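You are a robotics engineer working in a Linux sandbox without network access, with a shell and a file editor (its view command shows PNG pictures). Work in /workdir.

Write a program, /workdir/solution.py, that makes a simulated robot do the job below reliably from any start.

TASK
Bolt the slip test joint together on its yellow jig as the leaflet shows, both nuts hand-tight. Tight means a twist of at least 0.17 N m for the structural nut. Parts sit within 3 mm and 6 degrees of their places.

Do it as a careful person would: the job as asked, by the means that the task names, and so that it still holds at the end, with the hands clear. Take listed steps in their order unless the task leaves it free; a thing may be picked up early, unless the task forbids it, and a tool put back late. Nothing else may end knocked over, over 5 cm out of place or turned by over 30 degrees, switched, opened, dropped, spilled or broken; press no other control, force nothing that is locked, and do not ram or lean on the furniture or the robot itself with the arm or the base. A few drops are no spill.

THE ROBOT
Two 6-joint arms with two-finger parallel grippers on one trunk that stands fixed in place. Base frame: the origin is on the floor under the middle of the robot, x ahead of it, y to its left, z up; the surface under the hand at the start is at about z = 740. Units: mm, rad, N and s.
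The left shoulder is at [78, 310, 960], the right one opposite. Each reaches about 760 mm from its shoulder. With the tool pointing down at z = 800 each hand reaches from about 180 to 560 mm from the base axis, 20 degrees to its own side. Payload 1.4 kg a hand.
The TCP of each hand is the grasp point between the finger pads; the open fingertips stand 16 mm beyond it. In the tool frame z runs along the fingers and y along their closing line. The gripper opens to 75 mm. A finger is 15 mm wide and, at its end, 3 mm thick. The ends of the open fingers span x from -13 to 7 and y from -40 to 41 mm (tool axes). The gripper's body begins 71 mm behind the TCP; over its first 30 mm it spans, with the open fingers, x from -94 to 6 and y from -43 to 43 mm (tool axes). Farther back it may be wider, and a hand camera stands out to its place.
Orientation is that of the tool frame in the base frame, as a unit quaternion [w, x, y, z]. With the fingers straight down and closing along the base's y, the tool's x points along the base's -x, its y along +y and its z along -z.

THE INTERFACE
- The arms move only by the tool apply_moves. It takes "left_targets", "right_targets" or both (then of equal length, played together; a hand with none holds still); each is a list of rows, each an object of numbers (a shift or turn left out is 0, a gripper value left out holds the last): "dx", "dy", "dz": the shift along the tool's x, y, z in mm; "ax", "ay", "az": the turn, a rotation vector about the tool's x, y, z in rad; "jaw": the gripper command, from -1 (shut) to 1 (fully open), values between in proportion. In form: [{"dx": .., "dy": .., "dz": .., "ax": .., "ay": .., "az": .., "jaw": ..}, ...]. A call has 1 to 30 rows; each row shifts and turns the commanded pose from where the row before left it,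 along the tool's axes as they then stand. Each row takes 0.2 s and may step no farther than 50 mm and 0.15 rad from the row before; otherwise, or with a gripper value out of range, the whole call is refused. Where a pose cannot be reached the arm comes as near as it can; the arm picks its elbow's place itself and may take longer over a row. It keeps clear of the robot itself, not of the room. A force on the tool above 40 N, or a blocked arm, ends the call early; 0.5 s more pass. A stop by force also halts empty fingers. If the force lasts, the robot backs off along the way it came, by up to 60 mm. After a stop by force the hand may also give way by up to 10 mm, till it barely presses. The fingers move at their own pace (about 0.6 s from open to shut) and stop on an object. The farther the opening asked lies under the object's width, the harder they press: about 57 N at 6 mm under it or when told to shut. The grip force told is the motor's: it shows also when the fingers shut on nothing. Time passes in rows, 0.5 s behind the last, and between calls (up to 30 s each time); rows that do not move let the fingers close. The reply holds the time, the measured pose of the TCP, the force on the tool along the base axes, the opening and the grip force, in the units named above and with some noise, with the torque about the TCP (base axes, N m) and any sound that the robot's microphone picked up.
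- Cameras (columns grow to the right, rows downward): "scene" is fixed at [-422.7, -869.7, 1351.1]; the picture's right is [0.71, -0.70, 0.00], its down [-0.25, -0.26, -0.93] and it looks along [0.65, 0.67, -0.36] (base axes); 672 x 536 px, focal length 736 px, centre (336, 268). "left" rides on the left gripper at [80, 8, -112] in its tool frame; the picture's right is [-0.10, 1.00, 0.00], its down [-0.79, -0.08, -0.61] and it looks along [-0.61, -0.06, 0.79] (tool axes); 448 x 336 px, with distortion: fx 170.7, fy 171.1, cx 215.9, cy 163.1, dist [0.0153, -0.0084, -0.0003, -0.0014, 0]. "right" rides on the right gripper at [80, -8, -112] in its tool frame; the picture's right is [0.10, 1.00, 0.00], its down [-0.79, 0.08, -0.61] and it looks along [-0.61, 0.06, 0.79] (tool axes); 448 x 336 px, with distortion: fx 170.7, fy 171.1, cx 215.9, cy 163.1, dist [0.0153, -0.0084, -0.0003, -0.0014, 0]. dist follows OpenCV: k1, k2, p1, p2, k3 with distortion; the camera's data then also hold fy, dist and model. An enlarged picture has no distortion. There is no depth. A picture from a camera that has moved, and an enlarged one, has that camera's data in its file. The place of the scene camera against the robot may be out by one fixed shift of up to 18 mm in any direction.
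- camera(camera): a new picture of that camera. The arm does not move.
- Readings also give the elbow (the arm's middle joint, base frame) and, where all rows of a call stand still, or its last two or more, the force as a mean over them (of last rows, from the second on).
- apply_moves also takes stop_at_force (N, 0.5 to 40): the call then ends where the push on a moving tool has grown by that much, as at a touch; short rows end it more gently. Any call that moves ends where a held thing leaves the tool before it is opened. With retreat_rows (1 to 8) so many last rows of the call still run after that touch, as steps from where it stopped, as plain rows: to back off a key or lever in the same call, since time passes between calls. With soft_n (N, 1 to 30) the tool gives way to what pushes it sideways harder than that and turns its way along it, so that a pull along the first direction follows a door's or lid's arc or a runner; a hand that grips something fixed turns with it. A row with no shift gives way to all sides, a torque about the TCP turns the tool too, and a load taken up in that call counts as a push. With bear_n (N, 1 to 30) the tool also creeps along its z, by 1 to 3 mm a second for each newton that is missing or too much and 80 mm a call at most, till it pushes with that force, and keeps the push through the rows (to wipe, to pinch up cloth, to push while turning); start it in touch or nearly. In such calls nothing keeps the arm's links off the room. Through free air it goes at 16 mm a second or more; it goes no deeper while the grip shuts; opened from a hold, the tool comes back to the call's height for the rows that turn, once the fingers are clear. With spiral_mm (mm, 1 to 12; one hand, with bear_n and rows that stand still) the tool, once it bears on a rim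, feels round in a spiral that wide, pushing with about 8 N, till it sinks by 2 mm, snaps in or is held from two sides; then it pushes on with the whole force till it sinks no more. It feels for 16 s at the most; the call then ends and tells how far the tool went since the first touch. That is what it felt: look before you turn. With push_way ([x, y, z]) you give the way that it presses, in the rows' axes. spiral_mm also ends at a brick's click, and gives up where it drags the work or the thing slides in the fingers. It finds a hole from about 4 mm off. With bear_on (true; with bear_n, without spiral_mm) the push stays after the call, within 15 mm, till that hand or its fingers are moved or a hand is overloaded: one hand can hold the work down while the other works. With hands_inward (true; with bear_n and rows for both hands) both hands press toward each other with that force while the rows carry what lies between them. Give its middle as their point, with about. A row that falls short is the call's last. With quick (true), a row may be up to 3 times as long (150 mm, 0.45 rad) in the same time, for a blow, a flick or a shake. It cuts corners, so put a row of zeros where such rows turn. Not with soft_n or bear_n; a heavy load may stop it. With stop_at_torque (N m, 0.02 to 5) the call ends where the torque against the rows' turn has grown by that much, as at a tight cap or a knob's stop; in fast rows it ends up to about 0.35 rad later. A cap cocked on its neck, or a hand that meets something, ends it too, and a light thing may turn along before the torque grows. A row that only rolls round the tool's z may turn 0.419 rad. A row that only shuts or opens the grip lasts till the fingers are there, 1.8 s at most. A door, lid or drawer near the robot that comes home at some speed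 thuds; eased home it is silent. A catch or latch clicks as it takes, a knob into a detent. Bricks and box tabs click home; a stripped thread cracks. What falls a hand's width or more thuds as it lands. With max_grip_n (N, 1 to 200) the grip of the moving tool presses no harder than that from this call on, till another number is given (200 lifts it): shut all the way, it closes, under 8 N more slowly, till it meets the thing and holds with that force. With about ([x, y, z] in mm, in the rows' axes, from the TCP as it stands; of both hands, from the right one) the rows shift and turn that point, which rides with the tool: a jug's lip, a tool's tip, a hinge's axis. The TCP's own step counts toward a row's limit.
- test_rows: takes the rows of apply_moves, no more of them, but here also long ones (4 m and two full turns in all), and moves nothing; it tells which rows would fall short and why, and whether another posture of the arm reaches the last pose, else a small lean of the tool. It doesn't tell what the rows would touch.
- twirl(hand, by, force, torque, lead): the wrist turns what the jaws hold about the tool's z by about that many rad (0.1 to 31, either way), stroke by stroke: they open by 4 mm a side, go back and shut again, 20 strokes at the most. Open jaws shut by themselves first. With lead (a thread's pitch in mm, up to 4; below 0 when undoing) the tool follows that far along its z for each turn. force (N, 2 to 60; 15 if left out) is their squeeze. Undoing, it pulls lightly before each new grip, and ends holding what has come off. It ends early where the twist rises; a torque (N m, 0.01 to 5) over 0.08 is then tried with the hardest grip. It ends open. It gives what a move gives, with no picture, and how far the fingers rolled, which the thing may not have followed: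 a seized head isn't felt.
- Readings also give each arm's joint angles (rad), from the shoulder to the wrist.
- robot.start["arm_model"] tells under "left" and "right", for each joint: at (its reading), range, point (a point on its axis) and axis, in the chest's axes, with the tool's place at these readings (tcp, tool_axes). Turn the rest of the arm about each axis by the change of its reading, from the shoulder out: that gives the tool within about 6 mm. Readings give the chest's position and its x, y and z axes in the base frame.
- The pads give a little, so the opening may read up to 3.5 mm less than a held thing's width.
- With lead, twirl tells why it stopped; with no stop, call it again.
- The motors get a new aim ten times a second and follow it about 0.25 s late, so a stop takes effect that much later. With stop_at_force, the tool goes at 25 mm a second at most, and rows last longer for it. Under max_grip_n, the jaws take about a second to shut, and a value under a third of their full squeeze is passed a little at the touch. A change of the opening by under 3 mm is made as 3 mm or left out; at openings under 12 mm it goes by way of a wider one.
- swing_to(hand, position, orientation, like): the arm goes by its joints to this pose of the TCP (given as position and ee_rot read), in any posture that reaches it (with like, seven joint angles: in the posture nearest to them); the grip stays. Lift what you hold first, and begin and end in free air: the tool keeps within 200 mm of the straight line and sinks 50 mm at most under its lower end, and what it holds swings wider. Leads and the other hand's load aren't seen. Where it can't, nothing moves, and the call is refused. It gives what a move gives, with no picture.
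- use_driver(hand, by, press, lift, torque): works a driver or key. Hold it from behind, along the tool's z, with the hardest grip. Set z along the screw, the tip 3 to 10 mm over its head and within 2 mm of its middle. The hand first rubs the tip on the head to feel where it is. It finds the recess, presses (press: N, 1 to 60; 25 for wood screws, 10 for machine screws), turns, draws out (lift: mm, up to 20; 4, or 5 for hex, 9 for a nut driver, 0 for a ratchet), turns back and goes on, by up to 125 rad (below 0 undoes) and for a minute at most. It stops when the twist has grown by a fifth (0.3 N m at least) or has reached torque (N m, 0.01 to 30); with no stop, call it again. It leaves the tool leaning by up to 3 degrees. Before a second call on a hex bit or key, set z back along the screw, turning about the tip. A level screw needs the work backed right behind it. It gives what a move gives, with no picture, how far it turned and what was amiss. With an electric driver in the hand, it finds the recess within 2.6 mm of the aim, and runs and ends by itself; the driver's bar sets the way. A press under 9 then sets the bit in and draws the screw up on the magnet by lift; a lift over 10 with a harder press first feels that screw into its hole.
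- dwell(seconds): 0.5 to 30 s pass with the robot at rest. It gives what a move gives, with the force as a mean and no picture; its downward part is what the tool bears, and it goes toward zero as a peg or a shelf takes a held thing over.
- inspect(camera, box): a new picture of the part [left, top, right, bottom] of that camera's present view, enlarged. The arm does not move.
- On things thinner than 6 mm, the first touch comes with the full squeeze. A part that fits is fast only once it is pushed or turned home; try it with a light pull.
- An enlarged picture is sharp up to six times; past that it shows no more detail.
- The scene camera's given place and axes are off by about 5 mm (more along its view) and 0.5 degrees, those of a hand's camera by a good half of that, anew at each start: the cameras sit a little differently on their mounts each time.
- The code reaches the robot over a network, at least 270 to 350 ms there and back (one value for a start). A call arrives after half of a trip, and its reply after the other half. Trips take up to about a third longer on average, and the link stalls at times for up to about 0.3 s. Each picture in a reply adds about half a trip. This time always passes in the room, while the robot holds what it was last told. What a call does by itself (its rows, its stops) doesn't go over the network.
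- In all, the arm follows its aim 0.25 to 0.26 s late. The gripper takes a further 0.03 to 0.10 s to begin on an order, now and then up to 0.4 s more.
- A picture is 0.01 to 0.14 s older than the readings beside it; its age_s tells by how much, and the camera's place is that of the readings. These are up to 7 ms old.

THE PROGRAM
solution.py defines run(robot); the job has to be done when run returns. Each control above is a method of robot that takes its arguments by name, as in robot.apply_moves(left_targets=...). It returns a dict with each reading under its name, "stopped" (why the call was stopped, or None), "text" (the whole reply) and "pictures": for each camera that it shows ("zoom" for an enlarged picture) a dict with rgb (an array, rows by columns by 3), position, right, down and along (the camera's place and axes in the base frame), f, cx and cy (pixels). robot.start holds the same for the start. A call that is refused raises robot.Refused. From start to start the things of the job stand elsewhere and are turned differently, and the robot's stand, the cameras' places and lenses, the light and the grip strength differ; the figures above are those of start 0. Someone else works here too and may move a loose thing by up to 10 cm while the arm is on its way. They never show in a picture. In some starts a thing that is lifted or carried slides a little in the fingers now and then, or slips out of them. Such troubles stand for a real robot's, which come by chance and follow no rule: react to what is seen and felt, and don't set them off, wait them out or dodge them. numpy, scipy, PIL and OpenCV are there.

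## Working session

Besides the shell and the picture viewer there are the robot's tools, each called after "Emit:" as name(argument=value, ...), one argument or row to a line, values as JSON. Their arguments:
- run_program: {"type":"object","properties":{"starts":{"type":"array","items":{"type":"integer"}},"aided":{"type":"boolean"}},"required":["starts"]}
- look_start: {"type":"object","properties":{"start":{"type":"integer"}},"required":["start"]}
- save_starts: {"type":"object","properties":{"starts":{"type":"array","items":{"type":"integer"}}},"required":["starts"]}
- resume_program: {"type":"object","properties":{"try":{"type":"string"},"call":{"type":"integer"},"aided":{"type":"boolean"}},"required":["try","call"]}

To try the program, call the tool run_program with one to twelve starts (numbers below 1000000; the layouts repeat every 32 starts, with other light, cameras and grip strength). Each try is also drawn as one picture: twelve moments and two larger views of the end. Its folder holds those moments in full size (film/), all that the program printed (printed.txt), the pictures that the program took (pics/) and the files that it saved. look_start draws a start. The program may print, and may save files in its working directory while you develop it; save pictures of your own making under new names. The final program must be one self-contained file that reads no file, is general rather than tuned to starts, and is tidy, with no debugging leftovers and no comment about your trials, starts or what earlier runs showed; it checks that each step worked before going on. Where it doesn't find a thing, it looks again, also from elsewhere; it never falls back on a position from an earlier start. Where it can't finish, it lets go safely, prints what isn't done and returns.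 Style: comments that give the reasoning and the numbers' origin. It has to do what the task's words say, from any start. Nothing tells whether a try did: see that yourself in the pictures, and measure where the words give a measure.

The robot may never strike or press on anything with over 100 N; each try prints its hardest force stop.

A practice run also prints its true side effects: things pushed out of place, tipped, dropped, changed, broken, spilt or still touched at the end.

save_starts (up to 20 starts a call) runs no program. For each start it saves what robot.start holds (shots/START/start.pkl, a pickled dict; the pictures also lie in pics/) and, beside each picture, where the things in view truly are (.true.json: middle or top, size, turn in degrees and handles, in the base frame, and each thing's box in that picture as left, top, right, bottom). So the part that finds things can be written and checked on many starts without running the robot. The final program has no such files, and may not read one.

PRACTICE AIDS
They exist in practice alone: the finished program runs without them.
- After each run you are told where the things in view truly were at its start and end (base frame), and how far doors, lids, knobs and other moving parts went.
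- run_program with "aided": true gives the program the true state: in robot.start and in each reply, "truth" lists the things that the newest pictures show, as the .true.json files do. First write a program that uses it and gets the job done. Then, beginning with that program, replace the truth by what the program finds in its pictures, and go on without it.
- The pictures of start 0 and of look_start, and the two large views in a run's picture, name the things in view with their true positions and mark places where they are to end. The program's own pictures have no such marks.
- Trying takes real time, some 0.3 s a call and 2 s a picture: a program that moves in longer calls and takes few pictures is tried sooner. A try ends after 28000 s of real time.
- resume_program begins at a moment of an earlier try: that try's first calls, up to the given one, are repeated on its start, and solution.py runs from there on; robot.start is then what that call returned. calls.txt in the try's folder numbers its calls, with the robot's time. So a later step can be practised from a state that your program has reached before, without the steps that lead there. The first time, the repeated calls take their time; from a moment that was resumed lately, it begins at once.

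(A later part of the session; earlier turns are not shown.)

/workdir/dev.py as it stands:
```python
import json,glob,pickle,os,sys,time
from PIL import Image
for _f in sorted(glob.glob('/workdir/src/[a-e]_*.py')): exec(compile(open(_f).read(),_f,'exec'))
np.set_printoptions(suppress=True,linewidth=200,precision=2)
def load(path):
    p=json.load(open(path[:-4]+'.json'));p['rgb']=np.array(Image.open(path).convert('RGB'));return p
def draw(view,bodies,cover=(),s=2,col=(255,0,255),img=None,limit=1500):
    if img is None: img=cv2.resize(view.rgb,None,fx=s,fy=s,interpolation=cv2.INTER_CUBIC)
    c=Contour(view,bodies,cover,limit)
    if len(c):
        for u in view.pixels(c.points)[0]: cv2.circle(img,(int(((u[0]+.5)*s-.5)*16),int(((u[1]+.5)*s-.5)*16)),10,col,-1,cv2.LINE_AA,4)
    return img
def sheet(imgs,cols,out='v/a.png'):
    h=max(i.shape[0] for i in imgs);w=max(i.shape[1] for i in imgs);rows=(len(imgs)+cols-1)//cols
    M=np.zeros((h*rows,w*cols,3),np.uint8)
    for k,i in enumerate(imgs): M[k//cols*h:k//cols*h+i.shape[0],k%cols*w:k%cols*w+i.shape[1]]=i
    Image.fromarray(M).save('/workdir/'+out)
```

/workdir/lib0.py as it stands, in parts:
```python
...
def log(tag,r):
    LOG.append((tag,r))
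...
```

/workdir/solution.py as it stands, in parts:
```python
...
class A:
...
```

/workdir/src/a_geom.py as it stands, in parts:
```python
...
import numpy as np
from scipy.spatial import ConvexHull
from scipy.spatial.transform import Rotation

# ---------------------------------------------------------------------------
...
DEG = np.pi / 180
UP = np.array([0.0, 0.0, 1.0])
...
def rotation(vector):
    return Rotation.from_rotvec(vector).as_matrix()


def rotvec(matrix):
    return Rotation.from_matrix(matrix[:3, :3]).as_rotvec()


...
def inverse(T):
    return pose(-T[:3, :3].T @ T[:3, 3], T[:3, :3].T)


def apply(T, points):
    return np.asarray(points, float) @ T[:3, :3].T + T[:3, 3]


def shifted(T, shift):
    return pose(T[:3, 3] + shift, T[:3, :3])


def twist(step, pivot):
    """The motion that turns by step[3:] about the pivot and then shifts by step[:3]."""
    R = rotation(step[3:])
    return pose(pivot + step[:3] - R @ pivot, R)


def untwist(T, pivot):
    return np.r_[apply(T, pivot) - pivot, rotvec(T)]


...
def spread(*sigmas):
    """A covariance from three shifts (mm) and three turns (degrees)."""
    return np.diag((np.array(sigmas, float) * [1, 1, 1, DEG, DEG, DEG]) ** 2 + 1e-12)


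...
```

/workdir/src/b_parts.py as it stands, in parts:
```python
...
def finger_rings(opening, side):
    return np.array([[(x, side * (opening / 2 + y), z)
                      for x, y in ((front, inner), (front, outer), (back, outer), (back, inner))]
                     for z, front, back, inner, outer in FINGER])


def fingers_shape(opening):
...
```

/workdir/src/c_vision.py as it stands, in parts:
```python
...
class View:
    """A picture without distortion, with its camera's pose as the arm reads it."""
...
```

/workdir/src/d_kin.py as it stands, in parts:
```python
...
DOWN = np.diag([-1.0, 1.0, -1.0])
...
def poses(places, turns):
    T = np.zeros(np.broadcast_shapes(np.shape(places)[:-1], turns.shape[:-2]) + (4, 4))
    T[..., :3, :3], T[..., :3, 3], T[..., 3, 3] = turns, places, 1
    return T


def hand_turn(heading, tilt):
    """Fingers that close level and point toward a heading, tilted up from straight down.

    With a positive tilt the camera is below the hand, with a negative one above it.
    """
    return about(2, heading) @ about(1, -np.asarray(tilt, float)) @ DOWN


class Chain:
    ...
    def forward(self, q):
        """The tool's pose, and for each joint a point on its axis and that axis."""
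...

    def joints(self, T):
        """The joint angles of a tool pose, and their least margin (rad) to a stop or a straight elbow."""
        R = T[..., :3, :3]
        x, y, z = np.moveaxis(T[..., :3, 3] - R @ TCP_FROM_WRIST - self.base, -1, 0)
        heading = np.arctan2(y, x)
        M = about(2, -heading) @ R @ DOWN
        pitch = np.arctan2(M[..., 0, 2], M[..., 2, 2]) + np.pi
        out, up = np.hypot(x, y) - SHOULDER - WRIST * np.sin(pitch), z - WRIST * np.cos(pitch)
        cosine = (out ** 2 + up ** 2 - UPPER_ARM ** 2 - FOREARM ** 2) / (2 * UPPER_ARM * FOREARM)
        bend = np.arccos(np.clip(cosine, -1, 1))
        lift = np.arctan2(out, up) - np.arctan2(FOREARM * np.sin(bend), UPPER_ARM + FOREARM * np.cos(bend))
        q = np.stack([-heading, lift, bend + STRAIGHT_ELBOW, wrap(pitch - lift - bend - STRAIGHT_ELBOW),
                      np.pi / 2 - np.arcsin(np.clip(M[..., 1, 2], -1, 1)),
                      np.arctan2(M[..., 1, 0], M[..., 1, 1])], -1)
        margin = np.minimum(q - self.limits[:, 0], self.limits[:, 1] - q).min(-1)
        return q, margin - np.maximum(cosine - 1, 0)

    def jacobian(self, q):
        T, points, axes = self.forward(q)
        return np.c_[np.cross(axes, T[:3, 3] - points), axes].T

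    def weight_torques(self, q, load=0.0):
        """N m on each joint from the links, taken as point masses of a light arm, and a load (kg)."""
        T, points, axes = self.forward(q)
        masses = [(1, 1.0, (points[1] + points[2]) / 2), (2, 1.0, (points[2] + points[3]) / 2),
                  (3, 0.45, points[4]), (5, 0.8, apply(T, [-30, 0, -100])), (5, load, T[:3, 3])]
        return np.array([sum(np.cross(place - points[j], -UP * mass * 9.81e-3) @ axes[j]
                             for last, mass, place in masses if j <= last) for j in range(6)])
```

View /workdir/v/a.png

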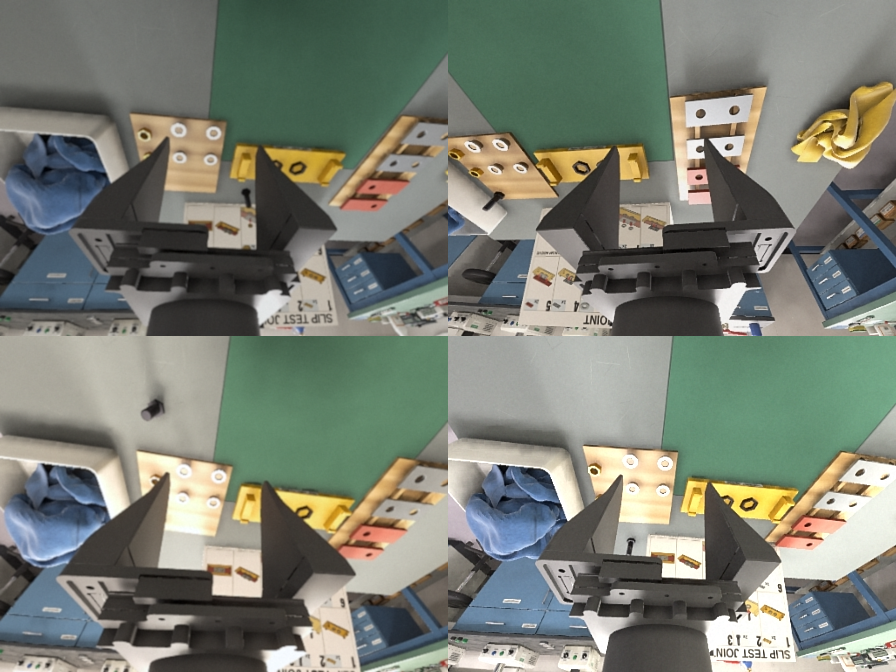

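```bash
cd /workdir; df -h . | tail -1; cat > src/e_belief.py <<'E'

# ---------------------------------------------------------------------------
# One Kalman filter holds the errors of both arms and the places of all things.
# A picture tells where a thing is against a camera, and so corrects both.
# ---------------------------------------------------------------------------

class Belief:
    def __init__(self):
        self.mean, self.covariance = np.zeros(0), np.zeros((0, 0))

    def add(self, covariance):
        """Takes in new unknowns, and returns their place in the state."""
        start = len(self.mean)
        self.mean = np.r_[self.mean, np.zeros(len(covariance))]
        self.covariance = block_diag(self.covariance, covariance)
        return slice(start, len(self.mean))

    def fade(self, block, keep, fresh):
        """Keeps a share of what is known of some unknowns, and adds a fresh doubt."""
        self.mean[block] *= keep
        self.covariance[block] *= keep
        self.covariance[:, block] *= keep
        self.covariance[block, block] += fresh

    def learn(self, H, prior, step, posterior):
        """Takes in that H @ state, of which prior was the covariance, has turned out step off."""
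        gain = np.linalg.solve(prior, H @ self.covariance).T
        self.mean += gain @ step
        self.covariance -= gain @ (prior - posterior) @ gain.T


class Thing:
    """A part or fixture. Its pose is None while it is in a hand or not found."""

    def __init__(self, belief, kind):
        self.belief, self.kind = belief, kind
        self.block = belief.add(np.eye(6))
        self.origin = None

    def put(self, T, doubt):
        self.origin = T
        self.belief.fade(self.block, 0, doubt)

    def loosen(self, doubt):
        self.belief.fade(self.block, 1, doubt)

    def forget(self):
        self.origin = None

    @property
    def pose(self):
        if self.origin is None:
            return None
        return twist(self.belief.mean[self.block], self.origin[:3, 3]) @ self.origin

    @property
    def body(self):
        return self.kind.shape, self.pose
E
cat > src/f_arm.py <<'E'

# ---------------------------------------------------------------------------
# An arm with its hand and camera. Callers give and get true poses; what the
# motors read, and what they are told so as to read that, stays in here.
# ---------------------------------------------------------------------------

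FULLY_OPEN = 75.0
ROW_KEYS = ("dx", "dy", "dz", "ax", "ay", "az")
# The readings are off by some degrees: taken as an offset of each joint (rad), a bending of
# each joint under weight (rad per N m), and the small errors of the camera's and the arm's mounts.
OFFSETS = np.array([1.0, 1.2, 1.2, 1.5, 1.5, 1.5]) * DEG
BENDING = np.array([0.0, 0.12, 0.2, 0.6, 0.6, 0.6]) * DEG
MOUNTS = np.array([1.0, 1.0, 2.0, 0.3 * DEG, 0.3 * DEG, 0.3 * DEG])
# What that leaves is a smooth function of the posture, taken as a sum of random waves,
# and a little play in the gears that holds only near the present posture.
WAVES = np.random.default_rng(1).normal(size=(50, 6)) / 0.8
RIPPLE = np.array([1.3, 1.3, 1.3, 0.25 * DEG, 0.25 * DEG, 0.25 * DEG])
PLAY = spread(0.6, 0.6, 0.6, 0.1, 0.1, 0.1)


class Halted(Exception):
    """A move ended early: by force, at the end of the arm's reach, or as the load slipped out."""


def straight(start, goal):
    """Poses along a straight line with an even turn."""
    turn = rotvec(goal[:3, :3] @ start[:3, :3].T)
    share = np.linspace(0, 1, 12)[:, None]
    return poses(start[:3, 3] + share * (goal[:3, 3] - start[:3, 3]), rotation(share * turn) @ start[:3, :3])


class Arm:
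    def __init__(self, robot, side, belief):
        self.robot, self.side, self.belief = robot, side, belief
        self.chain = Chain(robot.start, side)
        self.note(robot.start)
        self.aim = self.read
        self.lead = np.zeros(6)  # how far the aim must lead the reading, against sag and friction
        self.wide = View(robot.start["pictures"][side])
        self.stated_mount = self.mount = inverse(self.read) @ self.wide.camera
        self.mount_doubt = spread(3, 3, 4, 0.01, 0.01, 0.01)
        self.errors = belief.add(np.diag(np.r_[OFFSETS, BENDING, MOUNTS, np.tile(RIPPLE, 2 * len(WAVES))] ** 2))
        self.play = belief.add(PLAY)
        self.play_posture = self.chain.joints(self.read)[0]
        self.held, self.in_hand = None, None

    def note(self, reply):
        w, x, y, z = reply[self.side + "_ee_rot"]
        self.read = pose(reply[self.side + "_position"], Rotation.from_quat([x, y, z, w]).as_matrix())
        self.opening = float(reply[self.side + "_gripper_width"])
        self.torque = np.array(reply[self.side + "_torque"], float)

    # -- from readings to true poses ------------------------------------------------------------

    def nearness(self, q):
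        return np.exp(-((q - self.play_posture) ** 2).sum() / 0.4 ** 2)

    def sensitivity(self, read):
        """How the true tool pose, as a twist about the TCP, depends on the filter's state."""
        q = self.chain.joints(read)[0]
        J = self.chain.jacobian(q)
        torques = self.chain.weight_torques(q, self.held.kind.mass if self.held else 0.0)
        waves = np.r_[np.cos(WAVES @ q), np.sin(WAVES @ q)] / np.sqrt(len(WAVES))
        H = np.zeros((6, len(self.belief.mean)))
        H[:, self.errors] = np.c_[J, J * torques, block_diag(np.eye(3), read[:3, :3]), np.kron(waves, np.eye(6))]
        H[:, self.play] = self.nearness(q) * np.eye(6)
        return H

    def corrected(self, read):
        return twist(self.sensitivity(read) @ self.belief.mean, read[:3, 3]) @ read

    def as_read(self, T):
        read = T
        for _ in range(3):
            read = read @ inverse(self.corrected(read)) @ T
        return read

    @property
    def pose(self):
        return self.corrected(self.read)

    def margin(self, T):
        """The joints' margin (rad) at true poses."""
        return self.chain.joints(T, self.belief.mean[self.errors][:6])[1]

    # -- moving ---------------------------------------------------------------------------------

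    def send(self, aims, opening=None, **options):
        """Plays one row for each aim."""
        for first in range(0, len(aims), 30):
            chain = [self.aim] + list(aims[first:first + 30])
            steps = [inverse(a) @ b for a, b in zip(chain, chain[1:])]
            rows = [dict(zip(ROW_KEYS, map(float, [*step[:3, 3], *rotvec(step)]))) for step in steps]
            if opening is not None:
                rows[0]["jaw"] = float(np.clip(2 * opening / FULLY_OPEN - 1, -1, 1))
            reply = self.robot.apply_moves(**{self.side + "_targets": rows}, **options)
            self.note(reply)
            self.aim = chain[-1]
            reason = reply["stopped"] or next((key for key in reply if "out of reach" in key), None)
            if reason:
                self.aim, self.lead = self.read, np.zeros(6)
                raise Halted(reason)

    def aim_for(self, T):
        read = self.as_read(T)
        return twist(self.lead, read[:3, 3]) @ read

    def follow(self, path, pace=1.0, **options):
        """Goes along true poses. At full pace a row is 30 mm or 0.1 rad, less at both ends."""
        aims = np.array([self.aim] + [self.aim_for(T) for T in path[1:]])
        turns = Rotation.from_matrix(aims[:, :3, :3])
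        effort = np.hypot(np.linalg.norm(np.diff(aims[:, :3, 3], axis=0), axis=1) / 30,
                          (turns[1:] * turns[:-1].inv()).magnitude() / 0.1) / pace
        effort = np.r_[0, np.cumsum(effort + 1e-6)]
        count = int(np.ceil(effort[-1])) + (2 if effort[-1] > 2 else 0)
        strides = np.minimum(np.minimum(np.arange(count) + 1, count - np.arange(count)), 3)
        marks = np.minimum(np.cumsum(strides) / strides.sum(), 1) * effort[-1]
        places = np.column_stack([np.interp(marks, effort, aims[:, k, 3]) for k in range(3)])
        self.send(poses(places, Slerp(effort, turns)(marks).as_matrix()), **options)

    def glide(self, goal, pace=1.0, **options):
        self.follow(straight(self.corrected(twist(-self.lead, self.aim[:3, 3]) @ self.aim), goal), pace, **options)

    def miss(self, goal):
        now = self.pose
        return untwist(goal @ inverse(now), now[:3, 3])

    def home_in(self, goal, tolerance=0.6, tries=5):
        """Friction leaves the hand a millimetre or two off; the aim is moved till it is there."""
        for _ in range(tries):
            miss = self.miss(goal)
            if np.linalg.norm(miss * [1, 1, 0.5, 50, 50, 50]) < tolerance * 1.3:
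                return
            self.lead += np.clip(0.75 * miss, -np.array([8, 8, 8, 0.06, 0.06, 0.06]), [8, 8, 8, 0.06, 0.06, 0.06])
            self.send([self.aim_for(goal)])

    def set_opening(self, opening, **options):
        self.send([self.aim], opening, **options)

    # -- seeing ---------------------------------------------------------------------------------

    def photo(self, box=None):
        if box is None:
            picture = self.robot.camera(camera=self.side)["pictures"][self.side]
        else:
            picture = self.robot.inspect(camera=self.side, box=[float(v) for v in box])["pictures"]["zoom"]
        view = View(picture)
        view.read = view.camera @ inverse(self.stated_mount)
        q = self.chain.joints(view.read)[0]
        keep = self.nearness(q)
        self.belief.fade(self.play, keep, (1 - keep ** 2) * PLAY)
        self.play_posture = q
        return self.place(view)

    def place(self, view):
        """Puts a view's camera where it is now believed to have been."""
        view.tool = self.corrected(view.read)
        view.camera = view.tool @ self.mount
        return view

    def close_up(self, points, border=6):
        """An enlarged picture round some points, at most six times, in the proportions of the whole."""
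        self.wide.camera = self.pose @ self.mount
        size = self.wide.size
        pixels = np.clip(self.wide.pixels(points)[0], 0, size)
        share = np.clip(((np.ptp(pixels, axis=0) + 2 * border) / size).max(), 1 / 6, 0.99)
        half = size * share / 2
        middle = np.clip((pixels.min(0) + pixels.max(0)) / 2, half + 0.5, size - half - 0.5)
        return self.photo([*(middle - half), *(middle + half)])

    def find_fingers(self):
        """The camera sits some millimetres off its stated place; the open fingers show by how much."""
        tips = np.vstack([finger_rings(self.opening, side)[:2, 0] for side in (1, -1)])
        view = self.close_up(apply(self.pose, tips), 12)
        view.camera = self.mount
        result = fit([view], [(fingers_shape(self.opening), np.eye(4))], [], np.zeros(3), self.mount_doubt)
        if result.quality > 0.4:
            self.mount, self.mount_doubt = inverse(result.motion) @ self.mount, result.covariance
        return result.quality > 0.4
E
python - <<'E'
s=open('/workdir/src/a_geom.py').read()
s=s.replace('''from scipy.spatial import ConvexHull
from scipy.spatial.transform import Rotation
''','''from scipy.linalg import block_diag
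from scipy.spatial import ConvexHull
from scipy.spatial.transform import Rotation, Slerp
''')
open('/workdir/src/a_geom.py','w').write(s)
s=open('/workdir/src/d_kin.py').read()
s=s.replace('''    def joints(self, T):
        """The joint angles of a tool pose, and their least margin (rad) to a stop or a straight elbow."""''','''    def joints(self, T, offsets=0.0):
        """The joint angles of a tool pose, and their least margin (rad) to a stop or a straight elbow."""''')
s=s.replace('''        margin = np.minimum(q - self.limits[:, 0], self.limits[:, 1] - q).min(-1)
''','''        margin = np.minimum(q - offsets - self.limits[:, 0], self.limits[:, 1] - q + offsets).min(-1)
''')
s=s[:s.index('        masses = [')]+'''        places = np.array([(points[1] + points[2]) / 2, (points[2] + points[3]) / 2, points[4],
                           apply(T, [-30, 0, -100]), T[:3, 3]])
        weights = 9.81e-3 * np.array([1.0, 1.0, 0.45, 0.8, load])
        borne = np.arange(6)[:, None] <= [1, 2, 3, 5, 5]
        levers = ((places - points[:, None]) * (borne * weights)[..., None]).sum(1)
        return (np.cross(levers, -UP) * axes).sum(1)
'''
open('/workdir/src/d_kin.py','w').write(s)
s=open('/workdir/dev.py').read()
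s=s.replace("src/[a-e]_*.py","src/[a-z]_*.py")
open('/workdir/dev.py','w').write(s)
E
cat > build.py <<'E'
"""build.py [tail.py ...]: solution.py = src/*.py (+ debugging tails)."""
import glob,sys
text=''.join(open(f).read() for f in sorted(glob.glob('/workdir/src/[a-z]_*.py')))
for f in sys.argv[1:]: text+='\n\n'+open(f).read()
compile(text,'solution.py','exec')
open('/workdir/solution.py','w').write(text);print(text.count('\n'),'lines')
E
cat > rec.py <<'E'
# ---- recording wrapper (development only)
import pickle as _pk, time as _tm, traceback as _tb
class _Rec:
    def __init__(s,robot):
        s._r=robot;s.start=robot.start;s.Refused=robot.Refused;s.log=[('start',{},s._slim(robot.start))];s.t=0.
    def _slim(s,r):
        r=dict(r)
        if 'pictures' in r: r['pictures']={k:{a:b for a,b in p.items() if a!='rgb'} for k,p in r['pictures'].items()}
        return r
    def __getattr__(s,name):
        f=getattr(s._r,name)
        def call(**kw):
            r=f(**kw);s.log.append((name,kw,s._slim(r)));s.t=r.get('time_s',s.t);return r
        return call
_LOGF=None;_R=None
def dbg(*a):
    _LOGF.write('%3d %6.1f '%(len(_R.log)-1,_R.t)+' '.join(str(np.round(x,2).tolist()) if isinstance(x,(np.ndarray,float)) else str(x) for x in a)+'\n');_LOGF.flush()
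def deg6(v): return np.round(np.asarray(v)/[1,1,1,DEG,DEG,DEG],1)
_run=run
def run(robot):
    global _LOGF,_R
    _LOGF=open('dbg.txt','w');_R=_Rec(robot);t=_tm.time();c=_tm.process_time()
    try: _run(_R)
    finally:
        dbg('end; real %.0f s, cpu %.0f s'%(_tm.time()-t,_tm.process_time()-c));_pk.dump(_R.log,open('rec.pkl','wb'))
E
cat > x_survey.py <<'E'
def run(robot):
    B=Belief();R=Arm(robot,'right',B);L=Arm(robot,'left',B)
    T=robot.start['truth'];jy=min((-100,-50,0,50,100),key=lambda y:abs(y-255-np.mean([t['centre'][1]-35 for t in T if 'washer' in t['name']])))
    def go(A,T):
        A.follow(A.chain.forward(np.linspace(A.chain.joints(A.pose)[0],A.chain.joints(T)[0],15))[0])
    near=lambda y:pose([400,y,950],hand_turn(0,13*DEG));far=lambda y:pose([470,y,950],hand_turn(0,35*DEG))
    for A,sg,sts in((R,-1,[near(-100),near(jy-260),far(jy-260),far(jy-30)]),(L,1,[near(100),near(jy+260),far(jy+260),far(jy+60)])):
        for k,S in enumerate(sts):
            if A.margin(S)<.1: print('unreach',k,A.margin(S))
            go(A,S)
            if k==0: ok=A.find_fingers();dbg('fingers',ok,(A.mount-A.stated_mount)[:3,3])
            A.photo();A.photo([18,1,218,151]);A.photo([214,1,414,151])
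        go(A,pose([270,sg*450,1000],DOWN))
E
python build.py x_survey.py rec.py; python -c "
from dev import *
class Rb: start=pickle.load(open('shots/0/start.pkl','rb'))
B=Belief();A=Arm(Rb,'right',B);t=time.time();print(A.as_read(A.pose)-A.read,time.time()-t,A.chain.weight_torques(A.play_posture))
class R2(Rb):
    def apply_moves(**k):
        print(np.array([[r[x] for x in ROW_KEYS] for r in k['right_targets']]));return dict(Rb.start)
A.robot=R2;A.glide(shifted(A.pose,[100,0,0]))
"
```

```text
/dev/vda        252G  1.8G   80G   3% /
928 lines
[[-0.  0. -0.  0.]
 [ 0.  0. -0.  0.]
 [ 0. -0. -0.  0.]
 [ 0.  0.  0.  0.]] 0.0037012100219726562 [ 0.    4.85  4.23 -0.08  0.07 -0.  ]
[[ -8.33   0.05  -0.03   0.     0.     0.  ]
 [-16.67   0.1   -0.07   0.     0.     0.  ]
 [-25.     0.15  -0.1    0.     0.     0.  ]
 [-25.     0.15  -0.1    0.     0.     0.  ]
 [-16.67   0.1   -0.07   0.     0.     0.  ]
 [ -8.33   0.05  -0.03   0.     0.     0.  ]]
```

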